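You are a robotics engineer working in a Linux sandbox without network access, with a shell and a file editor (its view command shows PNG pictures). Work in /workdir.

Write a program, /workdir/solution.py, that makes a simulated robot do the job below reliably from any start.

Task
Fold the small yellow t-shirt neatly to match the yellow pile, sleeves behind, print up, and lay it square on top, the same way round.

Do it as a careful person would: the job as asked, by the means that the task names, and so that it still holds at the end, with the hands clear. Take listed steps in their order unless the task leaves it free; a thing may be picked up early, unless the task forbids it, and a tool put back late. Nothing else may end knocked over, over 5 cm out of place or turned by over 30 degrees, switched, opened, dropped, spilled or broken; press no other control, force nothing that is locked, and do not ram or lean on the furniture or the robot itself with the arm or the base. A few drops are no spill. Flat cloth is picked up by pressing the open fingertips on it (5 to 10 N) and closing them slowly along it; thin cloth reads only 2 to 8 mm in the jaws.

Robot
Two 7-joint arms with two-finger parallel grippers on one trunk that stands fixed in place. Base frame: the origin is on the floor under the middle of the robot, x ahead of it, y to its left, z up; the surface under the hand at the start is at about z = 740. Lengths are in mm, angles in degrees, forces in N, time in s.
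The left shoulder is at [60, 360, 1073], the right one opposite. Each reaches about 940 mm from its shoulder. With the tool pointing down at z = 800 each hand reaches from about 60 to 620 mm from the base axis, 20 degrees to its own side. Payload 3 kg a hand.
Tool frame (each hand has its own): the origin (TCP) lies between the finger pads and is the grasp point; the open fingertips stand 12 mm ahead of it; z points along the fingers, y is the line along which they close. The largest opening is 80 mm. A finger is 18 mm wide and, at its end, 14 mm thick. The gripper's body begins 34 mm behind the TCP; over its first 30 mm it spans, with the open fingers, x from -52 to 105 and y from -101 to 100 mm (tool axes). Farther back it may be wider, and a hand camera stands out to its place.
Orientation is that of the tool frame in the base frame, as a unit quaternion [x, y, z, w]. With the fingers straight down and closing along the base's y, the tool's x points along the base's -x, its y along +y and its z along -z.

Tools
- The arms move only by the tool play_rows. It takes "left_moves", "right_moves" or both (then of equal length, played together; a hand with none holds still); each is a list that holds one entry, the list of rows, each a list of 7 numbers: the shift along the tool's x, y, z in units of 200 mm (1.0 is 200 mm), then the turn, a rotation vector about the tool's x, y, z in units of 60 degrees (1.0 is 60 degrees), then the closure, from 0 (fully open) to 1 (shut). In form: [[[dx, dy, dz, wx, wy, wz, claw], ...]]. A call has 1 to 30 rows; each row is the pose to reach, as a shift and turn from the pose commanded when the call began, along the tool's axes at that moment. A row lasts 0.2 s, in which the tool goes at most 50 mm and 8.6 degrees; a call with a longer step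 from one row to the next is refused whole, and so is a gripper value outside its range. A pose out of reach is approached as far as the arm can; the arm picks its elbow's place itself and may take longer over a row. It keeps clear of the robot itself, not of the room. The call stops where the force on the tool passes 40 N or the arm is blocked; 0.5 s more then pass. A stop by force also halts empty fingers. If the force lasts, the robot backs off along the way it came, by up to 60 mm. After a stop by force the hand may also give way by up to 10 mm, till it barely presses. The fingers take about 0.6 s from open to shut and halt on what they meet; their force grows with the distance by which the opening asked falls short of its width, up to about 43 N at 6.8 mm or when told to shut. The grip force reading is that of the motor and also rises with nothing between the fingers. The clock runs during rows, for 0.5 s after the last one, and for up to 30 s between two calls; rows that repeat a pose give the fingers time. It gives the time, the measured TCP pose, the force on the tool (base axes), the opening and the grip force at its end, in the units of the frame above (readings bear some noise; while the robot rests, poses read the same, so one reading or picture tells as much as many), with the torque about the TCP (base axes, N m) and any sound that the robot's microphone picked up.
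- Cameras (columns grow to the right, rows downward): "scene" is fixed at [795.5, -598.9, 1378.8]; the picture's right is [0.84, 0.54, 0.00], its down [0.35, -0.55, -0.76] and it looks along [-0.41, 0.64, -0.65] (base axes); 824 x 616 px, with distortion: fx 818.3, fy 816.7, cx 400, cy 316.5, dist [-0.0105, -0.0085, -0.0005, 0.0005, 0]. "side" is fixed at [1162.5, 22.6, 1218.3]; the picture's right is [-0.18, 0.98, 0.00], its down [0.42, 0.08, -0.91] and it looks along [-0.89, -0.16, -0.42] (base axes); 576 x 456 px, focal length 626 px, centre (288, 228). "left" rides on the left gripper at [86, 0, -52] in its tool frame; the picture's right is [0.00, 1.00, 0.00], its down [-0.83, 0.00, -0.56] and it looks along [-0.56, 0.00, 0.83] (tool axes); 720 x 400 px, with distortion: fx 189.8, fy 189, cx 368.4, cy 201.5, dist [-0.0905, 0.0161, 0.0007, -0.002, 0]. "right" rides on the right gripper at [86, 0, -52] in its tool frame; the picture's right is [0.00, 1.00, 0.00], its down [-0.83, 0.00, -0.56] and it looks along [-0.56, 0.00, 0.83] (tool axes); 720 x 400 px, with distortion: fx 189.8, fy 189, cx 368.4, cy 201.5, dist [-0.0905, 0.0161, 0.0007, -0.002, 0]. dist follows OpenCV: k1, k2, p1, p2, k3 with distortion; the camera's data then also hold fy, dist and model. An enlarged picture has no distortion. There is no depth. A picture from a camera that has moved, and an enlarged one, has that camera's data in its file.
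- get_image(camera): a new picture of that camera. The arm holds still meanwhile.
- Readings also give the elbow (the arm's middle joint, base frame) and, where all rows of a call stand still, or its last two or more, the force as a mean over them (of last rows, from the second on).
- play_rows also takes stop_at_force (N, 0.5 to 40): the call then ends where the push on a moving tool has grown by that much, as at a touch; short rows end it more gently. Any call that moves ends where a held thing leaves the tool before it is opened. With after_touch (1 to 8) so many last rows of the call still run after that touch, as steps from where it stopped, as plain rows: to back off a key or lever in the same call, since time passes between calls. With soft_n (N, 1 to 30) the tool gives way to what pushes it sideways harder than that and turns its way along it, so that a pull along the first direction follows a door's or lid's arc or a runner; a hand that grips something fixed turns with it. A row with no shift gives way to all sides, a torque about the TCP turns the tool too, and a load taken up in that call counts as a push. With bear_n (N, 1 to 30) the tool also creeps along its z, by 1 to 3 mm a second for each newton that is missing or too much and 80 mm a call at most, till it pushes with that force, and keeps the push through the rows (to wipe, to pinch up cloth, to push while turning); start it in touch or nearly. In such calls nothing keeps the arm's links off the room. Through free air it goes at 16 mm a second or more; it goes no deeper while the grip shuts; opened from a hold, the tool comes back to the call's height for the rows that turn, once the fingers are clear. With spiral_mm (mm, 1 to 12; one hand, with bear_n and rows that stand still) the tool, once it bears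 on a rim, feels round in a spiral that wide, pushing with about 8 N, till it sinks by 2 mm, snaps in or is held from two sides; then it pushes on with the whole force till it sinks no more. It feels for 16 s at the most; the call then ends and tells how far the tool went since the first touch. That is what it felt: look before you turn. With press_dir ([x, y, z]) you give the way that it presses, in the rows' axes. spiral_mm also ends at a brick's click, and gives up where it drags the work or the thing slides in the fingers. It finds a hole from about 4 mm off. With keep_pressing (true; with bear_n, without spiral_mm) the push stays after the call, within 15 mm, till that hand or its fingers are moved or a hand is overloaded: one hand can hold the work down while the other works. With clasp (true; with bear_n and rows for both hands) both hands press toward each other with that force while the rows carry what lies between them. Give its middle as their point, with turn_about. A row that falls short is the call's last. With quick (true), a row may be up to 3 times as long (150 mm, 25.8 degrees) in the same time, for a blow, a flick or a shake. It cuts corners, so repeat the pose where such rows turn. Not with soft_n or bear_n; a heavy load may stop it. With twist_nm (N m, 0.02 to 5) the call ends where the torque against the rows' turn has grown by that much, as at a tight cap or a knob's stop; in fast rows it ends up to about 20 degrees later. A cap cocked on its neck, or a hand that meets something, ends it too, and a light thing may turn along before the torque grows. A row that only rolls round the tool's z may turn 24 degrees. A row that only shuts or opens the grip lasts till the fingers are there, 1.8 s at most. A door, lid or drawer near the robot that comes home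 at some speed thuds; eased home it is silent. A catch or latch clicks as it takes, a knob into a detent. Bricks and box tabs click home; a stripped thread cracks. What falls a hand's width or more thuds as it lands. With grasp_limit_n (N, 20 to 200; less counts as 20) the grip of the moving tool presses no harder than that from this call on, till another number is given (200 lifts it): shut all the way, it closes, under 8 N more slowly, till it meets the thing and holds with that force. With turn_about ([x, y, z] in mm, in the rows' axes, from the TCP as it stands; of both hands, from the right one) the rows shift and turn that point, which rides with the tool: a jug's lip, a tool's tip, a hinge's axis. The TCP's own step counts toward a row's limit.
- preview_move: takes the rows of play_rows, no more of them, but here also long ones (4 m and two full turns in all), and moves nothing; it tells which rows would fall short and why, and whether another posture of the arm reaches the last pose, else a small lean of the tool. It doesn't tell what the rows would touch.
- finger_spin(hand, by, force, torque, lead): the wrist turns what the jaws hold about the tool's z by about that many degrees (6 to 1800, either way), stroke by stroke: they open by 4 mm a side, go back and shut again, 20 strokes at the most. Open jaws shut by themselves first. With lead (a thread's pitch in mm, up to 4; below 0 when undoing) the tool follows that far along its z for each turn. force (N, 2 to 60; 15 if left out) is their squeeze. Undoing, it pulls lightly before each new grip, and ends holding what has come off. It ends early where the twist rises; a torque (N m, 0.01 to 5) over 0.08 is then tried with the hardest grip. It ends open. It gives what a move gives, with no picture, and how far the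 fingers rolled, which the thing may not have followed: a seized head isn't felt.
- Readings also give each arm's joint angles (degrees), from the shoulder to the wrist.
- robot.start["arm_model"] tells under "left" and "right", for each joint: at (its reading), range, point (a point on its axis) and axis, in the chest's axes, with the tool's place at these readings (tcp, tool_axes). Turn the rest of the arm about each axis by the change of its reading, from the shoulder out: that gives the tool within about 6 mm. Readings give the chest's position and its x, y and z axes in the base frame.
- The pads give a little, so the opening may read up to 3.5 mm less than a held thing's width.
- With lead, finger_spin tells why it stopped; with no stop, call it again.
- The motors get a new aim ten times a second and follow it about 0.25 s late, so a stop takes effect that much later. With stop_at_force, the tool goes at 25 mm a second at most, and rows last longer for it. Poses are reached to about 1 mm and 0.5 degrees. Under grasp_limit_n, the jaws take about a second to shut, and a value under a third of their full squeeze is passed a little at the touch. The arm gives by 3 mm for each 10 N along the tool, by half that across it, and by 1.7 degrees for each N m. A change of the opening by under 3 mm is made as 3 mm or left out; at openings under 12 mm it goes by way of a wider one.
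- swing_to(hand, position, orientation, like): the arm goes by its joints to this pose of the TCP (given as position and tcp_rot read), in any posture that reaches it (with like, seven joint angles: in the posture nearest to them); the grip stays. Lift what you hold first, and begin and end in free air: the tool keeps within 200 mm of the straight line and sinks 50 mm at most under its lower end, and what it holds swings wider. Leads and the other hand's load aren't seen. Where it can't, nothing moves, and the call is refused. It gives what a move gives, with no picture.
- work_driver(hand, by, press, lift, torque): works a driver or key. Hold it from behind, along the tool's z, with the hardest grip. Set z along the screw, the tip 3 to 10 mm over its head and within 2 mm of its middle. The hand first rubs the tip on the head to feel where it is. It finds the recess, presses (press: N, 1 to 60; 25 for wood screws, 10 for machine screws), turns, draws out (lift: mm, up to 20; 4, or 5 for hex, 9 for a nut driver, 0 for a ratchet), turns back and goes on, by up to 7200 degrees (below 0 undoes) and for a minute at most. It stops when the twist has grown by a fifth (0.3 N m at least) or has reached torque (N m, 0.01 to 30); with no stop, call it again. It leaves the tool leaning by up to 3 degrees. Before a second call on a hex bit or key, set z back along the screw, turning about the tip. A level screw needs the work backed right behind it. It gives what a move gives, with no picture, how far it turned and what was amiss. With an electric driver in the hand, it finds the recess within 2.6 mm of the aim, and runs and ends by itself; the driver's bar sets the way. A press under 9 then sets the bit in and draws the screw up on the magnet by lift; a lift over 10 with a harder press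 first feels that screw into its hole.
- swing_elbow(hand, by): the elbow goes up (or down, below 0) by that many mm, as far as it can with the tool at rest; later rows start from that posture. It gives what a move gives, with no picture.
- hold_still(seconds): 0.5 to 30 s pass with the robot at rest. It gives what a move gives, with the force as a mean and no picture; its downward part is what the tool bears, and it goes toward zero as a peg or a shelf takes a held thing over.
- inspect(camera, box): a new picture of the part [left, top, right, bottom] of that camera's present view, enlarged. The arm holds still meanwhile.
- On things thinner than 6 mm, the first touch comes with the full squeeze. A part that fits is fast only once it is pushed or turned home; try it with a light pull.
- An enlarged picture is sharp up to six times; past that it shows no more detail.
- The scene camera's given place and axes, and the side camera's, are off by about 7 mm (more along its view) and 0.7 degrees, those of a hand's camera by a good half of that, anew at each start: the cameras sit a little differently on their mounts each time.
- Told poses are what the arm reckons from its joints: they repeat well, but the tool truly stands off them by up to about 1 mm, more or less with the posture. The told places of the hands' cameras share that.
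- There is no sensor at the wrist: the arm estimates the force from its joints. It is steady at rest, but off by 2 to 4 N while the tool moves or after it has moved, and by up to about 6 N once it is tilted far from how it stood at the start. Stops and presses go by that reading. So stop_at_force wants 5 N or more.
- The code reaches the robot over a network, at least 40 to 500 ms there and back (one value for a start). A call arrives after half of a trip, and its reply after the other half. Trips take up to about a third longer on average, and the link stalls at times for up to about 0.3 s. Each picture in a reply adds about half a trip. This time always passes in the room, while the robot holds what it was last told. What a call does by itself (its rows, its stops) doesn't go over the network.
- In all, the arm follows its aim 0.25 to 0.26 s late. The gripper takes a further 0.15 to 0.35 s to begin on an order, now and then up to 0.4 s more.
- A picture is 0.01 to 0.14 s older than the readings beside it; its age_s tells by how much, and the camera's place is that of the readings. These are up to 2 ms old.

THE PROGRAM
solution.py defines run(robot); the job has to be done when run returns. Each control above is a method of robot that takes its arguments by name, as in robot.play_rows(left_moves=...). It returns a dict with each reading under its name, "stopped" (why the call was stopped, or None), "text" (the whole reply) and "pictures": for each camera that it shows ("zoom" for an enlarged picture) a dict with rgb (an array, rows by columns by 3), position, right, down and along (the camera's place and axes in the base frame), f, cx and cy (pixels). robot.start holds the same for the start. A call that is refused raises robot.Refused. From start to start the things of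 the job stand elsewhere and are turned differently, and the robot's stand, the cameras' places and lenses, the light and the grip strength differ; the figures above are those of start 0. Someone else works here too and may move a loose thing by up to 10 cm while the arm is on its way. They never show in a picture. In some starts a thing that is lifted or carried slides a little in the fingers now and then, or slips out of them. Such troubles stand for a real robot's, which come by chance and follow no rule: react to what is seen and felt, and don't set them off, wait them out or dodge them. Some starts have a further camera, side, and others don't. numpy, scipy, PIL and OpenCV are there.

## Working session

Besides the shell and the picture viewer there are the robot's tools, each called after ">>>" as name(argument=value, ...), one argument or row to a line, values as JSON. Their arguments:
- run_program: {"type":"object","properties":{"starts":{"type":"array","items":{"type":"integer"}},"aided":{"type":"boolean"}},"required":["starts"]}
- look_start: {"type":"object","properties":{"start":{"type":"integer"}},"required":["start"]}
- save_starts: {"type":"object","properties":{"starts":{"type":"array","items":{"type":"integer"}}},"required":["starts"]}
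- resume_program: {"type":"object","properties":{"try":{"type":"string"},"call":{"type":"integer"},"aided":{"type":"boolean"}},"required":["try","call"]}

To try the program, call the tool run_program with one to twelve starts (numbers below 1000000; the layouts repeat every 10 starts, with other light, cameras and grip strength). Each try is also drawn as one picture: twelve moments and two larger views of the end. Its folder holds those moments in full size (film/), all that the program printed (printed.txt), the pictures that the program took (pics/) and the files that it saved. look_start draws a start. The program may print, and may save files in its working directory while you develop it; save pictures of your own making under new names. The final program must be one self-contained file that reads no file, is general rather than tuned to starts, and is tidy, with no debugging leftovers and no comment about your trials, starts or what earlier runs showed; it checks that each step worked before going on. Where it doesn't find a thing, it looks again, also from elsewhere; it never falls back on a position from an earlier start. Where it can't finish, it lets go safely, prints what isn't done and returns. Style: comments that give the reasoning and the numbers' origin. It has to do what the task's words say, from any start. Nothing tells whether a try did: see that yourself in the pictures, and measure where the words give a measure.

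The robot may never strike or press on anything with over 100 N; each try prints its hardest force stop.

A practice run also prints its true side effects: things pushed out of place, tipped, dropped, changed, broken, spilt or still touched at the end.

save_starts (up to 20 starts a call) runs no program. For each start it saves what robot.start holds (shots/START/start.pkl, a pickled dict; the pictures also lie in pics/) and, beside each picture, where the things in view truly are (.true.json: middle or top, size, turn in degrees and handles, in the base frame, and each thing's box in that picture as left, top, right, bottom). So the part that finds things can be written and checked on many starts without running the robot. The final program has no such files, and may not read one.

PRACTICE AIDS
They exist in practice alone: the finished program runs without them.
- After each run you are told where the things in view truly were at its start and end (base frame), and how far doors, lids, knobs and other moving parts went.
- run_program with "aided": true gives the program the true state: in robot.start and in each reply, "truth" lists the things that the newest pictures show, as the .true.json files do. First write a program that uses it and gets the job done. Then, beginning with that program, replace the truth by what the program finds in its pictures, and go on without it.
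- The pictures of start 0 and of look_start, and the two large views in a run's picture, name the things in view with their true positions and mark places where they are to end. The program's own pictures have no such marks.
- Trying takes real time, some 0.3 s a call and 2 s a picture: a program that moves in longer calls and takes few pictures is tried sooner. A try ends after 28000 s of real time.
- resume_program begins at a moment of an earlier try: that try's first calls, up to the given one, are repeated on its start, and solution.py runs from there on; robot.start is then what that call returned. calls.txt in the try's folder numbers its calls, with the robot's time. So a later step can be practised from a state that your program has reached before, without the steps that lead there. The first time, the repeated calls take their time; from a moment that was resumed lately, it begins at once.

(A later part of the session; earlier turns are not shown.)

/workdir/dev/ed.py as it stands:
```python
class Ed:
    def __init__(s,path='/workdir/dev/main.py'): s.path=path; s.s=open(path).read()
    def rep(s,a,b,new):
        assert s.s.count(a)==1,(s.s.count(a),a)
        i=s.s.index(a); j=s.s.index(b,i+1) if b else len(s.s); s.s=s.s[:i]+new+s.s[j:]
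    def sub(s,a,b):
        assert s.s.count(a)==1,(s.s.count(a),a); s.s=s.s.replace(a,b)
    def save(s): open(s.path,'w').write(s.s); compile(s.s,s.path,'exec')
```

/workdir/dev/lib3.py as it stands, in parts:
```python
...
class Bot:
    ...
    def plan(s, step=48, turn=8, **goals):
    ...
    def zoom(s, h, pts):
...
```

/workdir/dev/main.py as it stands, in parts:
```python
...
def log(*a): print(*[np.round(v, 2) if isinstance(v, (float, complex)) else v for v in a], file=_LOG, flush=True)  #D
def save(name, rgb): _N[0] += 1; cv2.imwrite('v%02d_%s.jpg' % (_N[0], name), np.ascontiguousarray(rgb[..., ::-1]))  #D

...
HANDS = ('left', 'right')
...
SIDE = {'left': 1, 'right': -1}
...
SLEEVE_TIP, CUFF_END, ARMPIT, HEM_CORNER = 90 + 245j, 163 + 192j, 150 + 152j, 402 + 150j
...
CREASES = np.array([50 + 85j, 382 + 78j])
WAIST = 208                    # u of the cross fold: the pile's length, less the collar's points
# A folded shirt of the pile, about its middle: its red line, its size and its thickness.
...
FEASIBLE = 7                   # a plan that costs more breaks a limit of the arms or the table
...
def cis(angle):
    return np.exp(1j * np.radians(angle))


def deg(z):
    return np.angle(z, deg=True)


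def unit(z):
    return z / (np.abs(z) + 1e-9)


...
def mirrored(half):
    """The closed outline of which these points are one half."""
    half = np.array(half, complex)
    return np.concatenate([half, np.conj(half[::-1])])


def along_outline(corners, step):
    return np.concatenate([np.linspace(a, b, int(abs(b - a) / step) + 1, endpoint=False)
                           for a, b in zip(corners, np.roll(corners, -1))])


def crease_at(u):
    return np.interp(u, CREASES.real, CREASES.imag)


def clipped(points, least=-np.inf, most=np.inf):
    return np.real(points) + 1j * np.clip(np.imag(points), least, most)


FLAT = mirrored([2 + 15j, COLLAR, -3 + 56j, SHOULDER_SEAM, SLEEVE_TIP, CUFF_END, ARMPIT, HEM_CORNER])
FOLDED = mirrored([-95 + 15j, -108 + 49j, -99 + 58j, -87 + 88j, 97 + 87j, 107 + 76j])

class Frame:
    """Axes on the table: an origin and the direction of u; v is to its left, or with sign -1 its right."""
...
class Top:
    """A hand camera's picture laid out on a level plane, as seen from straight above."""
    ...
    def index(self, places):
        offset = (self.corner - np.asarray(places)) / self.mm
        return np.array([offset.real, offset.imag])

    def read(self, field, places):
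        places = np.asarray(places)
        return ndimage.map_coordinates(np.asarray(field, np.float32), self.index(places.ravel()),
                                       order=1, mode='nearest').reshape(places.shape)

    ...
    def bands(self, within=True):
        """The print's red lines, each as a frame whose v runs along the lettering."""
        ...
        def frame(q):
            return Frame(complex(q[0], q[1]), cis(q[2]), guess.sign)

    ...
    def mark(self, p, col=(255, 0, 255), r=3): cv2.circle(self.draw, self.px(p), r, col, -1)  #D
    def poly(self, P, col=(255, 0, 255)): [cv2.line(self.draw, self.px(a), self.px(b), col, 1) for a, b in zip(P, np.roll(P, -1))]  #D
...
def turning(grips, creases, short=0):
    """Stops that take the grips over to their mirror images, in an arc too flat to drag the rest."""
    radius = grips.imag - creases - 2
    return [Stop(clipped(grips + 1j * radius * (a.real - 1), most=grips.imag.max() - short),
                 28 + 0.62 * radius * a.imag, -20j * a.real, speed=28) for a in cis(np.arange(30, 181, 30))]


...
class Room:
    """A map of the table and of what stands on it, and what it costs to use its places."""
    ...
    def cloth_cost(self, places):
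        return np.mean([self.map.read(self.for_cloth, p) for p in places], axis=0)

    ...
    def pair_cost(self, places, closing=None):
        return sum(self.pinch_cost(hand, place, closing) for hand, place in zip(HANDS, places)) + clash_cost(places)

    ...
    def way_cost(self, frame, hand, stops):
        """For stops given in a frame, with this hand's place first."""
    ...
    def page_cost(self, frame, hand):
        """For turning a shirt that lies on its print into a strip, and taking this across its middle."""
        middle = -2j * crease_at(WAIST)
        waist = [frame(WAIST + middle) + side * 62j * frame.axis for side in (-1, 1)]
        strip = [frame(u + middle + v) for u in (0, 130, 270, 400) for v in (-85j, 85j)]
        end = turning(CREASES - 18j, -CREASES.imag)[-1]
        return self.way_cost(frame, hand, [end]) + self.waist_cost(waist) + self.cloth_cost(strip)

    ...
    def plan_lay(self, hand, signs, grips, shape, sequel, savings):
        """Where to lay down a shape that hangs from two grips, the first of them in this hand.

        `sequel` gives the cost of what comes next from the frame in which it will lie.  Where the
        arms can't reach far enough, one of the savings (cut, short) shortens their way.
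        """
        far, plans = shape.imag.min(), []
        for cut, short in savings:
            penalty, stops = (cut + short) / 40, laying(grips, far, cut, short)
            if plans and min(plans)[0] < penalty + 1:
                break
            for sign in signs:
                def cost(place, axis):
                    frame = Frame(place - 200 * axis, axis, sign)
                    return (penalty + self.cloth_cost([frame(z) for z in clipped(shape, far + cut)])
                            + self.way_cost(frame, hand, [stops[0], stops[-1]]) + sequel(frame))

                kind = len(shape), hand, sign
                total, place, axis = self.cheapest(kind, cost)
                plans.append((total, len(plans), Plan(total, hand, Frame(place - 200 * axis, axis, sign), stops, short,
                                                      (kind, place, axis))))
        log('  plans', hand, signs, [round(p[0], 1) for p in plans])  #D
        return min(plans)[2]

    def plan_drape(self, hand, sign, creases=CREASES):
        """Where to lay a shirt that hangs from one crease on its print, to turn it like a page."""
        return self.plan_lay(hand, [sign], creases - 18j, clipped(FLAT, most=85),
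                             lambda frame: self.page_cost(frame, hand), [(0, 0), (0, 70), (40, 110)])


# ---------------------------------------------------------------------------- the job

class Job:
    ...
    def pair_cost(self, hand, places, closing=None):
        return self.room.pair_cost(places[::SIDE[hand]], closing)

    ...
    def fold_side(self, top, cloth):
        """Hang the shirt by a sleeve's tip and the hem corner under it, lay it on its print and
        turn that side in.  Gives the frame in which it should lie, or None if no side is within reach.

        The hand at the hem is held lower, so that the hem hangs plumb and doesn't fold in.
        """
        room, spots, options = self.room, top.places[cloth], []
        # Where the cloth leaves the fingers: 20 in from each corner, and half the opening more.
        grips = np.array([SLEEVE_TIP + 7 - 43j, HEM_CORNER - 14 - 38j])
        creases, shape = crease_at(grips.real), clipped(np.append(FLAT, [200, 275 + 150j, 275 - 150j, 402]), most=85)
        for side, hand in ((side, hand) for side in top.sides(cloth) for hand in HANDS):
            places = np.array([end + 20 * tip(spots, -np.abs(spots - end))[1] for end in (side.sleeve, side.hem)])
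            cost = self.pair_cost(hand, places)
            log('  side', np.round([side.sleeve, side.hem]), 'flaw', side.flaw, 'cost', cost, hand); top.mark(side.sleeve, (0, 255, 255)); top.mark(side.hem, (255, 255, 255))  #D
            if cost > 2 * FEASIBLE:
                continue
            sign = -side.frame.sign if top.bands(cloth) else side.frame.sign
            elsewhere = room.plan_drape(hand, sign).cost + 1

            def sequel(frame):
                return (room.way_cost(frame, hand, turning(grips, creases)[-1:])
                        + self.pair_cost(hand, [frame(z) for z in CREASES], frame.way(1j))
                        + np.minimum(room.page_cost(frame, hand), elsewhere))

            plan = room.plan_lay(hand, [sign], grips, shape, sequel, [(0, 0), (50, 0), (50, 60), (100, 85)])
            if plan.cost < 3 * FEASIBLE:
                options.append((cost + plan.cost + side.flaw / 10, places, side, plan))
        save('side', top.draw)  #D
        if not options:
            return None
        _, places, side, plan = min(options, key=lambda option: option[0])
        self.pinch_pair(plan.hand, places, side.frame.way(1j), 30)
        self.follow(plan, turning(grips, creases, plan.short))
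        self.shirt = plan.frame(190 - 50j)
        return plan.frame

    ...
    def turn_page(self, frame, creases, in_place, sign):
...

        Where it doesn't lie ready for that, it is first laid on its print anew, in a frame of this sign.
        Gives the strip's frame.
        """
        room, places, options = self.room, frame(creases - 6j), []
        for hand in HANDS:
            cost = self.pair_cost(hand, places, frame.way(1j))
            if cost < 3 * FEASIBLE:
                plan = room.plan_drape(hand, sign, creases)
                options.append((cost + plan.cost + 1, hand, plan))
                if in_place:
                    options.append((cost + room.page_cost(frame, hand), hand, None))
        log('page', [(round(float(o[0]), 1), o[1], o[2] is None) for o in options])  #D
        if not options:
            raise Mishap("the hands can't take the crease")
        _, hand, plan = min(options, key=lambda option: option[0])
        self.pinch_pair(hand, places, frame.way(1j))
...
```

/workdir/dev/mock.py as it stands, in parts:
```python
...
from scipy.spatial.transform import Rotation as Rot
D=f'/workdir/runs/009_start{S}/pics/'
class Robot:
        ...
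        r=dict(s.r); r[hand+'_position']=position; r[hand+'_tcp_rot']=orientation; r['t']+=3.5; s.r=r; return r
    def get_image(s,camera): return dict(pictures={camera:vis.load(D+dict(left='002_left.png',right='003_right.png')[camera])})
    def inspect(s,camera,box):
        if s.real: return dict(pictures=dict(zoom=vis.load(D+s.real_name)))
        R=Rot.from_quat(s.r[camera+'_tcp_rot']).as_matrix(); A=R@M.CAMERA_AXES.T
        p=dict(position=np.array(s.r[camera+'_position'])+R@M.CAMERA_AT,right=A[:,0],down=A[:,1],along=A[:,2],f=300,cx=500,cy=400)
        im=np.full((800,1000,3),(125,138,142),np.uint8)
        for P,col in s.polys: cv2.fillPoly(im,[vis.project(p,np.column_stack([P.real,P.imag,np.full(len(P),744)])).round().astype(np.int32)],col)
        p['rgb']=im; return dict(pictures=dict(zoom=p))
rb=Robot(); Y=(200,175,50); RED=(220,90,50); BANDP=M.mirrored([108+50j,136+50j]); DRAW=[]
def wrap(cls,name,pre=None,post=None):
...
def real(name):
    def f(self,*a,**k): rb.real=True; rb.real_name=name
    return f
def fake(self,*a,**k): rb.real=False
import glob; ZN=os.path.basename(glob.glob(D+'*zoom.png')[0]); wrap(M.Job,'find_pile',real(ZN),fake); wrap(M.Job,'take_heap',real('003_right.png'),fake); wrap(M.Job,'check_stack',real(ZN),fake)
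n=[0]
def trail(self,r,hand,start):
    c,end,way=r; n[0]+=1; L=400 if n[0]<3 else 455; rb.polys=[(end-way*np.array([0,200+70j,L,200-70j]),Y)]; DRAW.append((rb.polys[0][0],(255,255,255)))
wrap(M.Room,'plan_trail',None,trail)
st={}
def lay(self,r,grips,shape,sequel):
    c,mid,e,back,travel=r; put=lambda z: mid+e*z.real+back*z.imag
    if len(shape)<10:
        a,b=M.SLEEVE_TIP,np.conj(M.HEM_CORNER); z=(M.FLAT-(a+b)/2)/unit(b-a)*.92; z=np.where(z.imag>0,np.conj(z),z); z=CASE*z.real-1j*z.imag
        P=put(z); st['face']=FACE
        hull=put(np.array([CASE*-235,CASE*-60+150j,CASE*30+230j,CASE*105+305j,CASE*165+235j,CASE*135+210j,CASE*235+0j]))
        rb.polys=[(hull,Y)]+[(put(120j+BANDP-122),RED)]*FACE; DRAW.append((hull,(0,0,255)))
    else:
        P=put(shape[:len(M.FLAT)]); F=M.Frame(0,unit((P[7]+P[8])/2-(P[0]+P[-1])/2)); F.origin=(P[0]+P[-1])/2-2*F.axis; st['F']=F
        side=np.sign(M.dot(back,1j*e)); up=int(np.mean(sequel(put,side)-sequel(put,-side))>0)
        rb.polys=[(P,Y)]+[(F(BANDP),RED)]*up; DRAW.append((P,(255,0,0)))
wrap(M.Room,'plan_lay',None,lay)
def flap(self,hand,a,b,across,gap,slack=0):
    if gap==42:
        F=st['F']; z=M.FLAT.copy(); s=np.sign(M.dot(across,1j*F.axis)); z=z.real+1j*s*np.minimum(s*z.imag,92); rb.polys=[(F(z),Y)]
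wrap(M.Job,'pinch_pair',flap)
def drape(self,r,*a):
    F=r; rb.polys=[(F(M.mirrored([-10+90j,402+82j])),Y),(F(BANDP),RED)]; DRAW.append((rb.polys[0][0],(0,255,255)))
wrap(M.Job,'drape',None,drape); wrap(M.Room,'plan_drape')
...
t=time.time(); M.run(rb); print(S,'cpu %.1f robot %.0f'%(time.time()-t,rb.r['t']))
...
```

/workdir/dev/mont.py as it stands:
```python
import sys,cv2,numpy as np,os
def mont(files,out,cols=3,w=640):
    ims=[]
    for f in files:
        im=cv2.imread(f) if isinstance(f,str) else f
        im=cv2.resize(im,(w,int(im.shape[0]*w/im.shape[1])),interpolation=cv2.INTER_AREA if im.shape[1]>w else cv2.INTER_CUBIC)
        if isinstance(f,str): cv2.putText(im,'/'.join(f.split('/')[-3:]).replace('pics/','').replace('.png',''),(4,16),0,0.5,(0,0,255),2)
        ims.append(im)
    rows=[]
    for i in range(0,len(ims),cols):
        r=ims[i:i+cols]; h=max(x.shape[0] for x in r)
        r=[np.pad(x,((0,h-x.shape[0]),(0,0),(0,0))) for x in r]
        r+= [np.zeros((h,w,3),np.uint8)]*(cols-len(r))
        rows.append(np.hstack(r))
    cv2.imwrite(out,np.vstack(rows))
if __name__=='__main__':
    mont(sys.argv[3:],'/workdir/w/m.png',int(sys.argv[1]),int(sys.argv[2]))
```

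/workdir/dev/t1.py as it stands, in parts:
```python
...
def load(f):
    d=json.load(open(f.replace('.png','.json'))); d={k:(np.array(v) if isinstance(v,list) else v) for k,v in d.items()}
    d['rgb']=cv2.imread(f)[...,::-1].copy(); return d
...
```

```bash
cd /workdir; python3 - <<'E'
s=open('dev/mock.py').read()
i=s.index("n=[0]"); j=s.index("J=[]")
new='''n=[0]
def trail(self,r,hand,start):
    end,way=r; n[0]+=1; L=240 if n[0]<2 else 435; rb.polys=[(end-way*np.array([0,L/2+70j,L,L/2-70j]),Y)]; DRAW.append((rb.polys[0][0],(255,255,255)))
wrap(M.Room,'plan_trail',None,trail)
st={}
def follow(self,plan,more): st['plan']=plan
wrap(M.Job,'follow',follow)
def diag(self,r,length):
    F=st['plan'].frame; a,b=M.SLEEVE_TIP,np.conj(M.HEM_CORNER); z=(M.along_outline(M.FLAT,5)-(a+b)/2)/unit(b-a)*.95
    # the collar half is at negative imag; CASE mirrors along the line
    case=CASE*(-1)**st.setdefault('k',0); st['k']+=1
    f=lambda q:F(200+case*q.real+1j*q.imag)
    rb.polys=[(f(z[z.imag<0]),Y),(f(np.conj(z[z.imag>0])),Y)]+[(f((BANDP-(a+b)/2)/unit(b-a)*.95),RED)]*FACE; DRAW.append((rb.polys[0][0],(0,0,255)))
wrap(M.Job,'lay_by_ends',None,diag)
def side(self,r,*a):
    if r: rb.polys=[(r(M.clipped(M.FLAT,most=M.crease_at(M.FLAT.real))),Y)]; DRAW.append((rb.polys[0][0],(255,0,0)))
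wrap(M.Job,'fold_side',None,side)
def page(self,F,*a):
    rb.polys=[(F(M.mirrored([-10+86j,402+78j])),Y),(F(BANDP),RED)]; DRAW.append((rb.polys[0][0],(0,255,255)))
wrap(M.Job,'turn_page',None,page); wrap(M.Room,'plan_lay')
M.Job.check_stack=lambda self:0
'''
s=s[:i]+new+s[j:]
s=s.replace("; wrap(M.Job,'check_stack',real(ZN),fake)","")
s=s.replace("im=np.full((800,1000,3),(125,138,142),np.uint8)\n        for P,col in s.polys:","im=np.full((800,1000,3),(125,138,142),np.uint8)\n        for P,col in s.polys+PILE:")
s=s.replace("def fake(self,*a,**k): rb.real=False","PILE=[]\ndef fake(self,*a,**k):\n    rb.real=False\n    if self.room: PILE[:]=[(self.room.pile(M.FOLDED),Y)]")
open('dev/mock.py','w').write(s)
E
cat > dev/mockall.sh <<'E'
for s in "$@"; do for fc in "0 1" "0 -1" "1 1" "1 -1"; do
python3 dev/mock.py $s $fc 2>&1 | tail -2 | tr '\n' ' ' | sed 's/The shirt lies folded on the pile./OK/' | cut -c1-150; echo -n " [$fc] "; grep -E "^(lay|page|waist|MISHAP)|REACH|room -" w/mock$s/log.txt | awk '/^lay/{printf "lay %s %s v%s s%s; ", $2,substr($3,1,1),$9,$11; next} {printf "%s; ", $0}' | cut -c1-330; echo; cp w/mock$s/plan.png "w/plan_${s}_${fc// /_}.png"; done; done
E
time bash dev/mockall.sh 40 43 46
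```

```text
OK 40 cpu 8.5 robot 171 
 [0 1] lay 0.94 l v-335.0 s0; lay 3.11 l v-275.0 s0; lay 4.18 l v-275.0 s0; page [(3.6, 'left', False), (3.1, 'left', True)]; waist cost 0.63; 

OK 40 cpu 14.7 robot 204 
 [0 -1] lay 0.94 l v-335.0 s0; lay 4.18 l v-275.0 s0; lay 3.11 l v-275.0 s0; lay 4.18 l v-275.0 s0; page [(3.6, 'left', False), (3.1, 'left', True)]; waist cost 0.63; 

OK 40 cpu 13.0 robot 200 
 [1 1] lay 0.94 l v-335.0 s0; lay 4.18 l v-275.0 s0; lay 3.11 l v-275.0 s0; lay 4.18 l v-275.0 s0; page [(3.6, 'left', False), (3.1, 'left', True)]; waist cost 0.63; 

OK 40 cpu 9.3 robot 178 
 [1 -1] lay 0.94 l v-335.0 s0; lay 3.11 l v-275.0 s0; lay 4.18 l v-275.0 s0; page [(3.6, 'left', False), (3.1, 'left', True)]; waist cost 0.63; 

Not done: the shirt is not folded and on the pile. 43 cpu 10.0 robot 321 
 [0 1] lay 5.77 l v-335.0 s0; lay 16.6 l v-275.0 s0; lay 5.77 l v-335.0 s0; lay 5.77 l v-335.0 s0; lay 16.6 l v-275.0 s0; lay 5.77 l v-335.0 s0; lay 5.77 l v-335.0 s0; lay 16.6 l v-275.0 s0; 

Not done: the shirt is not folded and on the pile. 43 cpu 7.9 robot 321 
 [0 -1] lay 5.77 l v-335.0 s0; lay 5.77 l v-335.0 s0; lay 16.6 l v-275.0 s0; lay 5.77 l v-335.0 s0; lay 5.77 l v-335.0 s0; lay 5.77 l v-335.0 s0; lay 5.77 l v-335.0 s0; lay 16.6 l v-275.0 s0; 

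Not done: the shirt is not folded and on the pile. 43 cpu 12.3 robot 320 
 [1 1] lay 5.77 l v-335.0 s0; lay 5.77 l v-335.0 s0; lay 5.77 l v-335.0 s0; lay 5.77 l v-335.0 s0; lay 5.77 l v-335.0 s0; lay 5.77 l v-335.0 s0; lay 5.77 l v-335.0 s0; lay 5.77 l v-335.0 s0; 

Not done: the shirt is not folded and on the pile. 43 cpu 13.0 robot 321 
 [1 -1] lay 5.77 l v-335.0 s0; lay 5.77 l v-335.0 s0; lay 5.77 l v-335.0 s0; lay 5.77 l v-335.0 s0; lay 5.77 l v-335.0 s0; lay 5.77 l v-335.0 s0; lay 5.77 l v-335.0 s0; lay 5.77 l v-335.0 s0; 

OK 46 cpu 4.2 robot 139 
 [0 1] lay 5.73 l v-335.0 s0; lay 17.93 l v-175.0 s85; page [(12.6, 'left', False), (59797012.2, 'left', True)]; lay 11.37 l v-235.0 s110; waist cost 2.92; 

OK 46 cpu 3.6 robot 137 
 [0 -1] lay 5.73 l v-335.0 s0; lay 19.72 r v-175.0 s85; page [(14.4, 'right', False), (590270363.0, 'right', True)]; lay 13.22 r v-235.0 s110; waist cost 3.49; 

OK 46 cpu 9.6 robot 221 
 [1 1] lay 5.73 l v-335.0 s0; lay 15.84 l v-275.0 s0; lay 5.74 l v-335.0 s0; lay 20.59 r v-275.0 s0; lay 17.93 l v-175.0 s85; page [(12.6, 'left', False), (59797012.2, 'left', True)]; lay 11.37 l v-235.0 s110; waist cost 2.92; 

OK 46 cpu 6.0 robot 165 
 [1 -1] lay 5.73 l v-335.0 s0; lay 20.59 r v-275.0 s0; lay 17.93 l v-175.0 s85; page [(12.6, 'left', False), (59797012.2, 'left', True)]; lay 11.37 l v-235.0 s110; waist cost 2.92; 

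real	2m1.540s
user	2m1.782s
sys	0m2.231s
```

```bash
cd /workdir; grep -v "  t=" w/mock40/log.txt | cut -c1-220 | head -40; echo; grep -v "  t=" w/mock43/log.txt | cut -c1-200 | head -30; python3 dev/mont.py 4 480 w/plan_40_0_1.png w/plan_43_0_1.png w/plan_46_0_1.png w/plan_46_0_-1.png
```

```text
survey 4.95
pile (377.52-177.21j) -175.14 2.64 31.5
trail right 0.42 (276+94j) 172.0
TAIL 0 237.94
trail left 0.23 (744+238j) 24.0
   room 8.63 31 32
TAIL 1 428.8
   room 8.63 0 16
  plans left [1, -1] [1.0, 0.9]
   cpu plan_lay 0.67
lay 0.94 left (450-50j) -42.0 -1 start v -335.0 short 0
   bay [551.+247.j 280.+109.j] notch 5.93 shoulder -17.52414 flaw 27.52
   bay [280.+109.j 551.+247.j] notch 42.38 shoulder 67.50367 flaw 131.47
  side [551.+247.j 280.+109.j] flaw 27.52 cost 0.17 left
  plans left [np.float64(1.0)] [1.4]
  plans left [np.float64(1.0)] [3.1, 4.3]
   cpu plan_lay 0.82
  side [551.+247.j 280.+109.j] flaw 27.52 cost 6.38 right
  plans right [np.float64(1.0)] [3.0, 4.0]
   cpu plan_lay 0.58
  plans right [np.float64(1.0)] [5.2, 6.5, 7.9]
   cpu plan_lay 1.15
lay 3.11 left (570+70j) -68.0 1.0 start v -275.0 short 0
CREASE at (-0.82+4.2j) 1.41 offset [-1.2 -7.9] flaws [0.2 1.3 0.2 0.5 0.3 0.1] sleeve 5.2524996 end 403.45 [84.2 81.2 79.7 78.  75.6 73.5 71.4] 
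   bay [304. +79.j 510.-171.j] notch 1.27 shoulder -20.224815 flaw 3.41
   bay [510.-171.j 304. +79.j] notch 10.76 shoulder -35.66127 flaw 12.9
  side [304. +79.j 510.-171.j] flaw 3.41 cost 3.28 left
  plans left [np.float64(-1.0)] [2.2]
  plans left [np.float64(-1.0)] [4.2, 5.4, 5.7]
   cpu plan_lay 0.96
  side [304. +79.j 510.-171.j] flaw 3.41 cost 150.27 right
  side [510.-171.j 304. +79.j] flaw 12.9 cost 150.27 left
  side [510.-171.j 304. +79.j] flaw 12.9 cost 3.28 right
  plans right [np.float64(1.0)] [3.0, 4.0]
   cpu plan_lay 0.42
  plans right [np.float64(1.0)] [5.2, 6.5, 7.9]
   cpu plan_lay 0.73
lay 4.18 left (492+154j) -128.0 -1.0 start v -275.0 short 0
CREASE at (-1.54-0.17j) -0.15 offset [-2.4 -0.7] flaws [0.1 0.5 1.2 0.2 0.1 0. ] sleeve 4.236488 end 400.86 [82.5 81.2 81.5 80.6 79.4 78.5 77.6] 
  plans left [np.float64(-1.0)] [2.2]

survey 8.06
pile (424.02+232.51j) 176.02 4.17 31.5
trail left 0.41 (720+526j) 80.0
TAIL 0 236.45
trail left 0.64 (720+526j) 80.0
TAIL 1 431.52
  plans left [1, -1] [5.8, 7.7, 7.0, 7.7]
   cpu plan_lay 0.47
lay 5.77 left (714+394j) -120.0 1 start v -335.0 short 0
   bay [826.+602.j 529.+648.j] notch 42.03 shoulder 68.17859 flaw 135.73
   bay [529.+648.j 826.+602.j] notch 5.71 shoulder -16.93205 flaw 31.24
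  side [529.+648.j 826.+602.j] flaw 31.24 cost 183018392495137.38 left
  side [529.+648.j 826.+602.j] flaw 31.24 cost 15523352524.0 right
corner left (528.59+646.5j)
trail left 0.68 (720+526j) 80.0
TAIL 0 431.52
  plans left [1, -1] [5.8, 7.7, 7.0, 7.7]
   cpu plan_lay 0.46
lay 5.77 left (714+394j) -120.0 1 start v -335.0 short 0
   bay [404.+429.j 595.+194.j] notch 5.43 shoulder -18.30738 flaw 28.67
   bay [595.+194.j 404.+429.j] notch 32.61 shoulder 67.897194 flaw 123.75
  side [404.+429.j 595.+194.j] flaw 28.67 cost 1.14 left
  plans left [np.float64(1.0)] [109.4, 174.0, 30.6]
  plans left [np.float64(1.0)] [35.5, 35.9, 36.8, 38.6]
   cpu plan_lay 0.6
  side [404.+429.j 595.+194.j] flaw 28.67 cost 57045.8 right
corner left (404.09+430.5j)
trail left 0.69 (720+526j) 80.0
TAIL 0 431.52
  plans left [1, -1] [5.8, 7.7, 7.0, 7.7]
```

View /workdir/w/m.png

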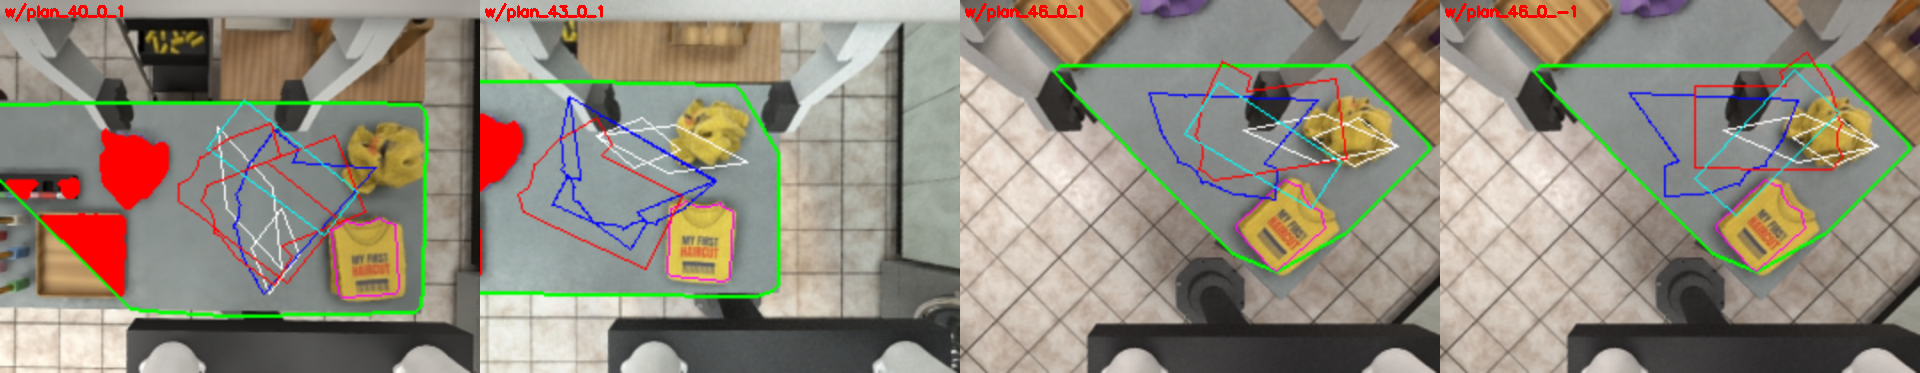

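```bash
cd /workdir; python3 - <<'E'
import sys; sys.path.insert(0,'dev')
from ed import Ed
s=open('dev/mock.py').read()
s=s.replace("D=f'/workdir/runs/009_start{S}/pics/'","D=f'/workdir/runs/014_start{110+S%10}/pics/'; import glob; SV=sorted(f for f in glob.glob(D+'00[1-9]_*t.png'))[:4]; K=[0]")
s=s.replace("    def get_image(s,camera): return dict(pictures={camera:vis.load(D+dict(left='002_left.png',right='003_right.png')[camera])})","    def get_image(s,camera): K[0]+=1; return dict(pictures={camera:vis.load(SV[(K[0]-1)%4])})")
s=s.replace("ZN=os.path.basename(glob.glob(D+'*zoom.png')[0])","ZN,ZH=[os.path.basename(f) for f in sorted(glob.glob(D+'*zoom.png'))[:2]]").replace("real('003_right.png')","real(ZH)")
s=s.replace("J=[];","if __name__!='__main__': raise SystemExit\nJ=[];")
open('dev/mock.py','w').write(s)
e=Ed()
e.sub("self.cloth_cost([frame(z) for z in clipped(shape, far + cut)])","self.cloth_cost([frame(z) for z in clipped(shape, far + cut, high - short)])")
e.sub("far, plans = shape.imag.min(), []","far, high, plans = shape.imag.min(), grips.imag.max(), []")
e.save()
E
cat > dev/costs.py <<'E'
import sys,os,glob; sys.path.insert(0,'/workdir/dev'); os.chdir('/workdir/w')
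import numpy as np, cv2, vis, main as M
from main import *
def room(L):
    D=f'/workdir/runs/014_start{110+L}/pics/'; P=[vis.load(f) for f in sorted(glob.glob(D+'00[1-9]_*t.png'))[:4]]
    l=[x for x in open(D+'../log.txt') if x.startswith('pile')][0].split(); pile=Frame(complex(l[1]),cis(float(l[2])))
    return Room([Top(p,650+150j,850,0,5) for p in P],pile,42)
if __name__=='__main__':
  out=[]
  for L in map(int,sys.argv[1:]):
    R=room(L); base=R.map.draw.copy()
    for hand in HANDS:
      for sign in (1,-1):
        d=R.plan_drape(hand,sign); p=R.plan_side(hand,sign) if hasattr(R,'plan_side') else d
        print(L,hand,sign,'drape %.1f v%d s%d ax%d'%(d.cost,d.stops[0].places[0].imag,d.short,deg(d.frame.axis)),'| side %.1f v%d s%d ax%d page %.1f'%(p.cost,p.stops[0].places[0].imag,p.short,deg(p.frame.axis),min(R.page_cost(p.frame,hand),99)))
        m=R.map; m.draw=base.copy(); m.poly(p.frame(clipped(FLAT,most=85)),(255,0,0)); m.poly(d.frame(mirrored([-13+82j,402+82j])-165j),(0,255,255)); m.mark(d.frame(-165j),(0,255,255))
        for s in p.stops[:1]+p.stops[-1:]: [m.mark(z,(255,0,0),2) for z in p.frame(s.places)]
        for s in d.stops[-1:]+turning(CREASES-18j,-CREASES.imag)[-1:]: [m.mark(z,(0,255,0),2) for z in d.frame(s.places)]
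        out.append(cv2.resize(m.draw[90:280,50:280,::-1],None,fx=1.7,fy=1.7))
  cv2.imwrite('m.png',np.vstack([np.hstack(out[i:i+4]) for i in range(0,len(out),4)]))
E
python3 - <<'E'
import sys; sys.path.insert(0,'/workdir/dev')
from ed import Ed
e=Ed()
e.rep("    def plan_drape(self, hand, sign","# ---------------------------------------------------------------------------- the job",'''    def plan_drape(self, hand, sign):
        """Where to lay a shirt that hangs from one crease on its print, to turn it like a page."""
        return self.plan_lay(hand, [sign], CREASES - 18j, ONE_SIDE_IN,
                             lambda frame: self.page_cost(frame, hand), [(0, 0), (0, 110), (40, 110)])

    def plan_side(self, hand, sign):
        """Where to lay a shirt that hangs from one side on its print, to turn that side in."""
        elsewhere, end = self.plan_drape(hand, sign).cost + 1, turning(SIDE_GRIPS, crease_at(SIDE_GRIPS.real))[-1]

        def sequel(frame):
            places = [frame(z) for z in CREASES][::SIDE[hand]]
            return (self.way_cost(frame, hand, [end]) + self.pair_cost(places, frame.way(1j))
                    + np.minimum(self.page_cost(frame, hand), elsewhere))
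        return self.plan_lay(hand, [sign], SIDE_GRIPS, ONE_SIDE_IN, sequel, [(0, 0), (50, 0), (50, 60), (100, 85)])


''')
e.sub("FOLDED = mirrored(","ONE_SIDE_IN = clipped(np.append(FLAT, [200, 275 + 150j, 275 - 150j, 402]), most=85)\nFOLDED = mirrored(")
e.sub("WAIST = 208 ","""# Where the cloth leaves fingers that hold a side: 20 in from each corner, and half their opening more.
SIDE_GRIPS = np.array([SLEEVE_TIP + 7 - 43j, HEM_CORNER - 14 - 38j])
WAIST = 208 """)
e.rep("        # Where the cloth leaves the fingers: 20 in","        for side, hand in ((side","")
e.rep("            sign = -side.frame.sign if top.bands(cloth)","            if plan.cost < 3 * FEASIBLE:","""            plan = room.plan_side(hand, -side.frame.sign if top.bands(cloth) else side.frame.sign)
""")
e.sub("self.follow(plan, turning(grips, creases, plan.short))","self.follow(plan, turning(SIDE_GRIPS, crease_at(SIDE_GRIPS.real), plan.short))")
e.sub("plan = room.plan_drape(hand, sign, creases)","plan = room.plan_drape(hand, sign)")
e.save()
E
time python3 dev/costs.py 3 6 4 5
```

```text
3 left 1 drape 12.9 v-275 s110 ax-160 | side 18.0 v-275 s0 ax-104 page 99.0
3 left -1 drape 9.7 v-275 s110 ax-154 | side 16.0 v-275 s0 ax-116 page 99.0
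3 right 1 drape 18.6 v-275 s110 ax110 | side 26.7 v-175 s85 ax76 page 99.0
3 right -1 drape 23.2 v-275 s110 ax106 | side 31.9 v-225 s60 ax84 page 99.0
6 left 1 drape 10.4 v-275 s110 ax-158 | side 14.7 v-275 s0 ax-82 page 99.0
6 left -1 drape 11.6 v-275 s110 ax-120 | side 18.2 v-175 s85 ax-82 page 99.0
6 right 1 drape 9.0 v-275 s110 ax104 | side 15.5 v-175 s85 ax90 page 99.0
6 right -1 drape 11.4 v-275 s110 ax104 | side 16.2 v-275 s0 ax86 page 99.0
4 left 1 drape 5.0 v-275 s0 ax-126 | side 8.1 v-275 s0 ax-72 page 99.0
4 left -1 drape 4.8 v-275 s110 ax-158 | side 7.9 v-275 s0 ax-138 page 13.9
4 right 1 drape 4.9 v-275 s110 ax112 | side 9.2 v-275 s0 ax78 page 99.0
4 right -1 drape 5.4 v-275 s110 ax112 | side 9.5 v-275 s0 ax64 page 75.7
5 left 1 drape 2.8 v-275 s0 ax-114 | side 5.4 v-275 s0 ax-74 page 99.0
5 left -1 drape 4.0 v-275 s110 ax-160 | side 6.3 v-275 s0 ax-122 page 99.0
5 right 1 drape 4.3 v-275 s110 ax117 | side 7.4 v-275 s0 ax78 page 79.4
5 right -1 drape 4.9 v-275 s110 ax114 | side 7.7 v-275 s0 ax59 page 74.8
real	0m28.807s
user	0m27.978s
sys	0m1.021s
```

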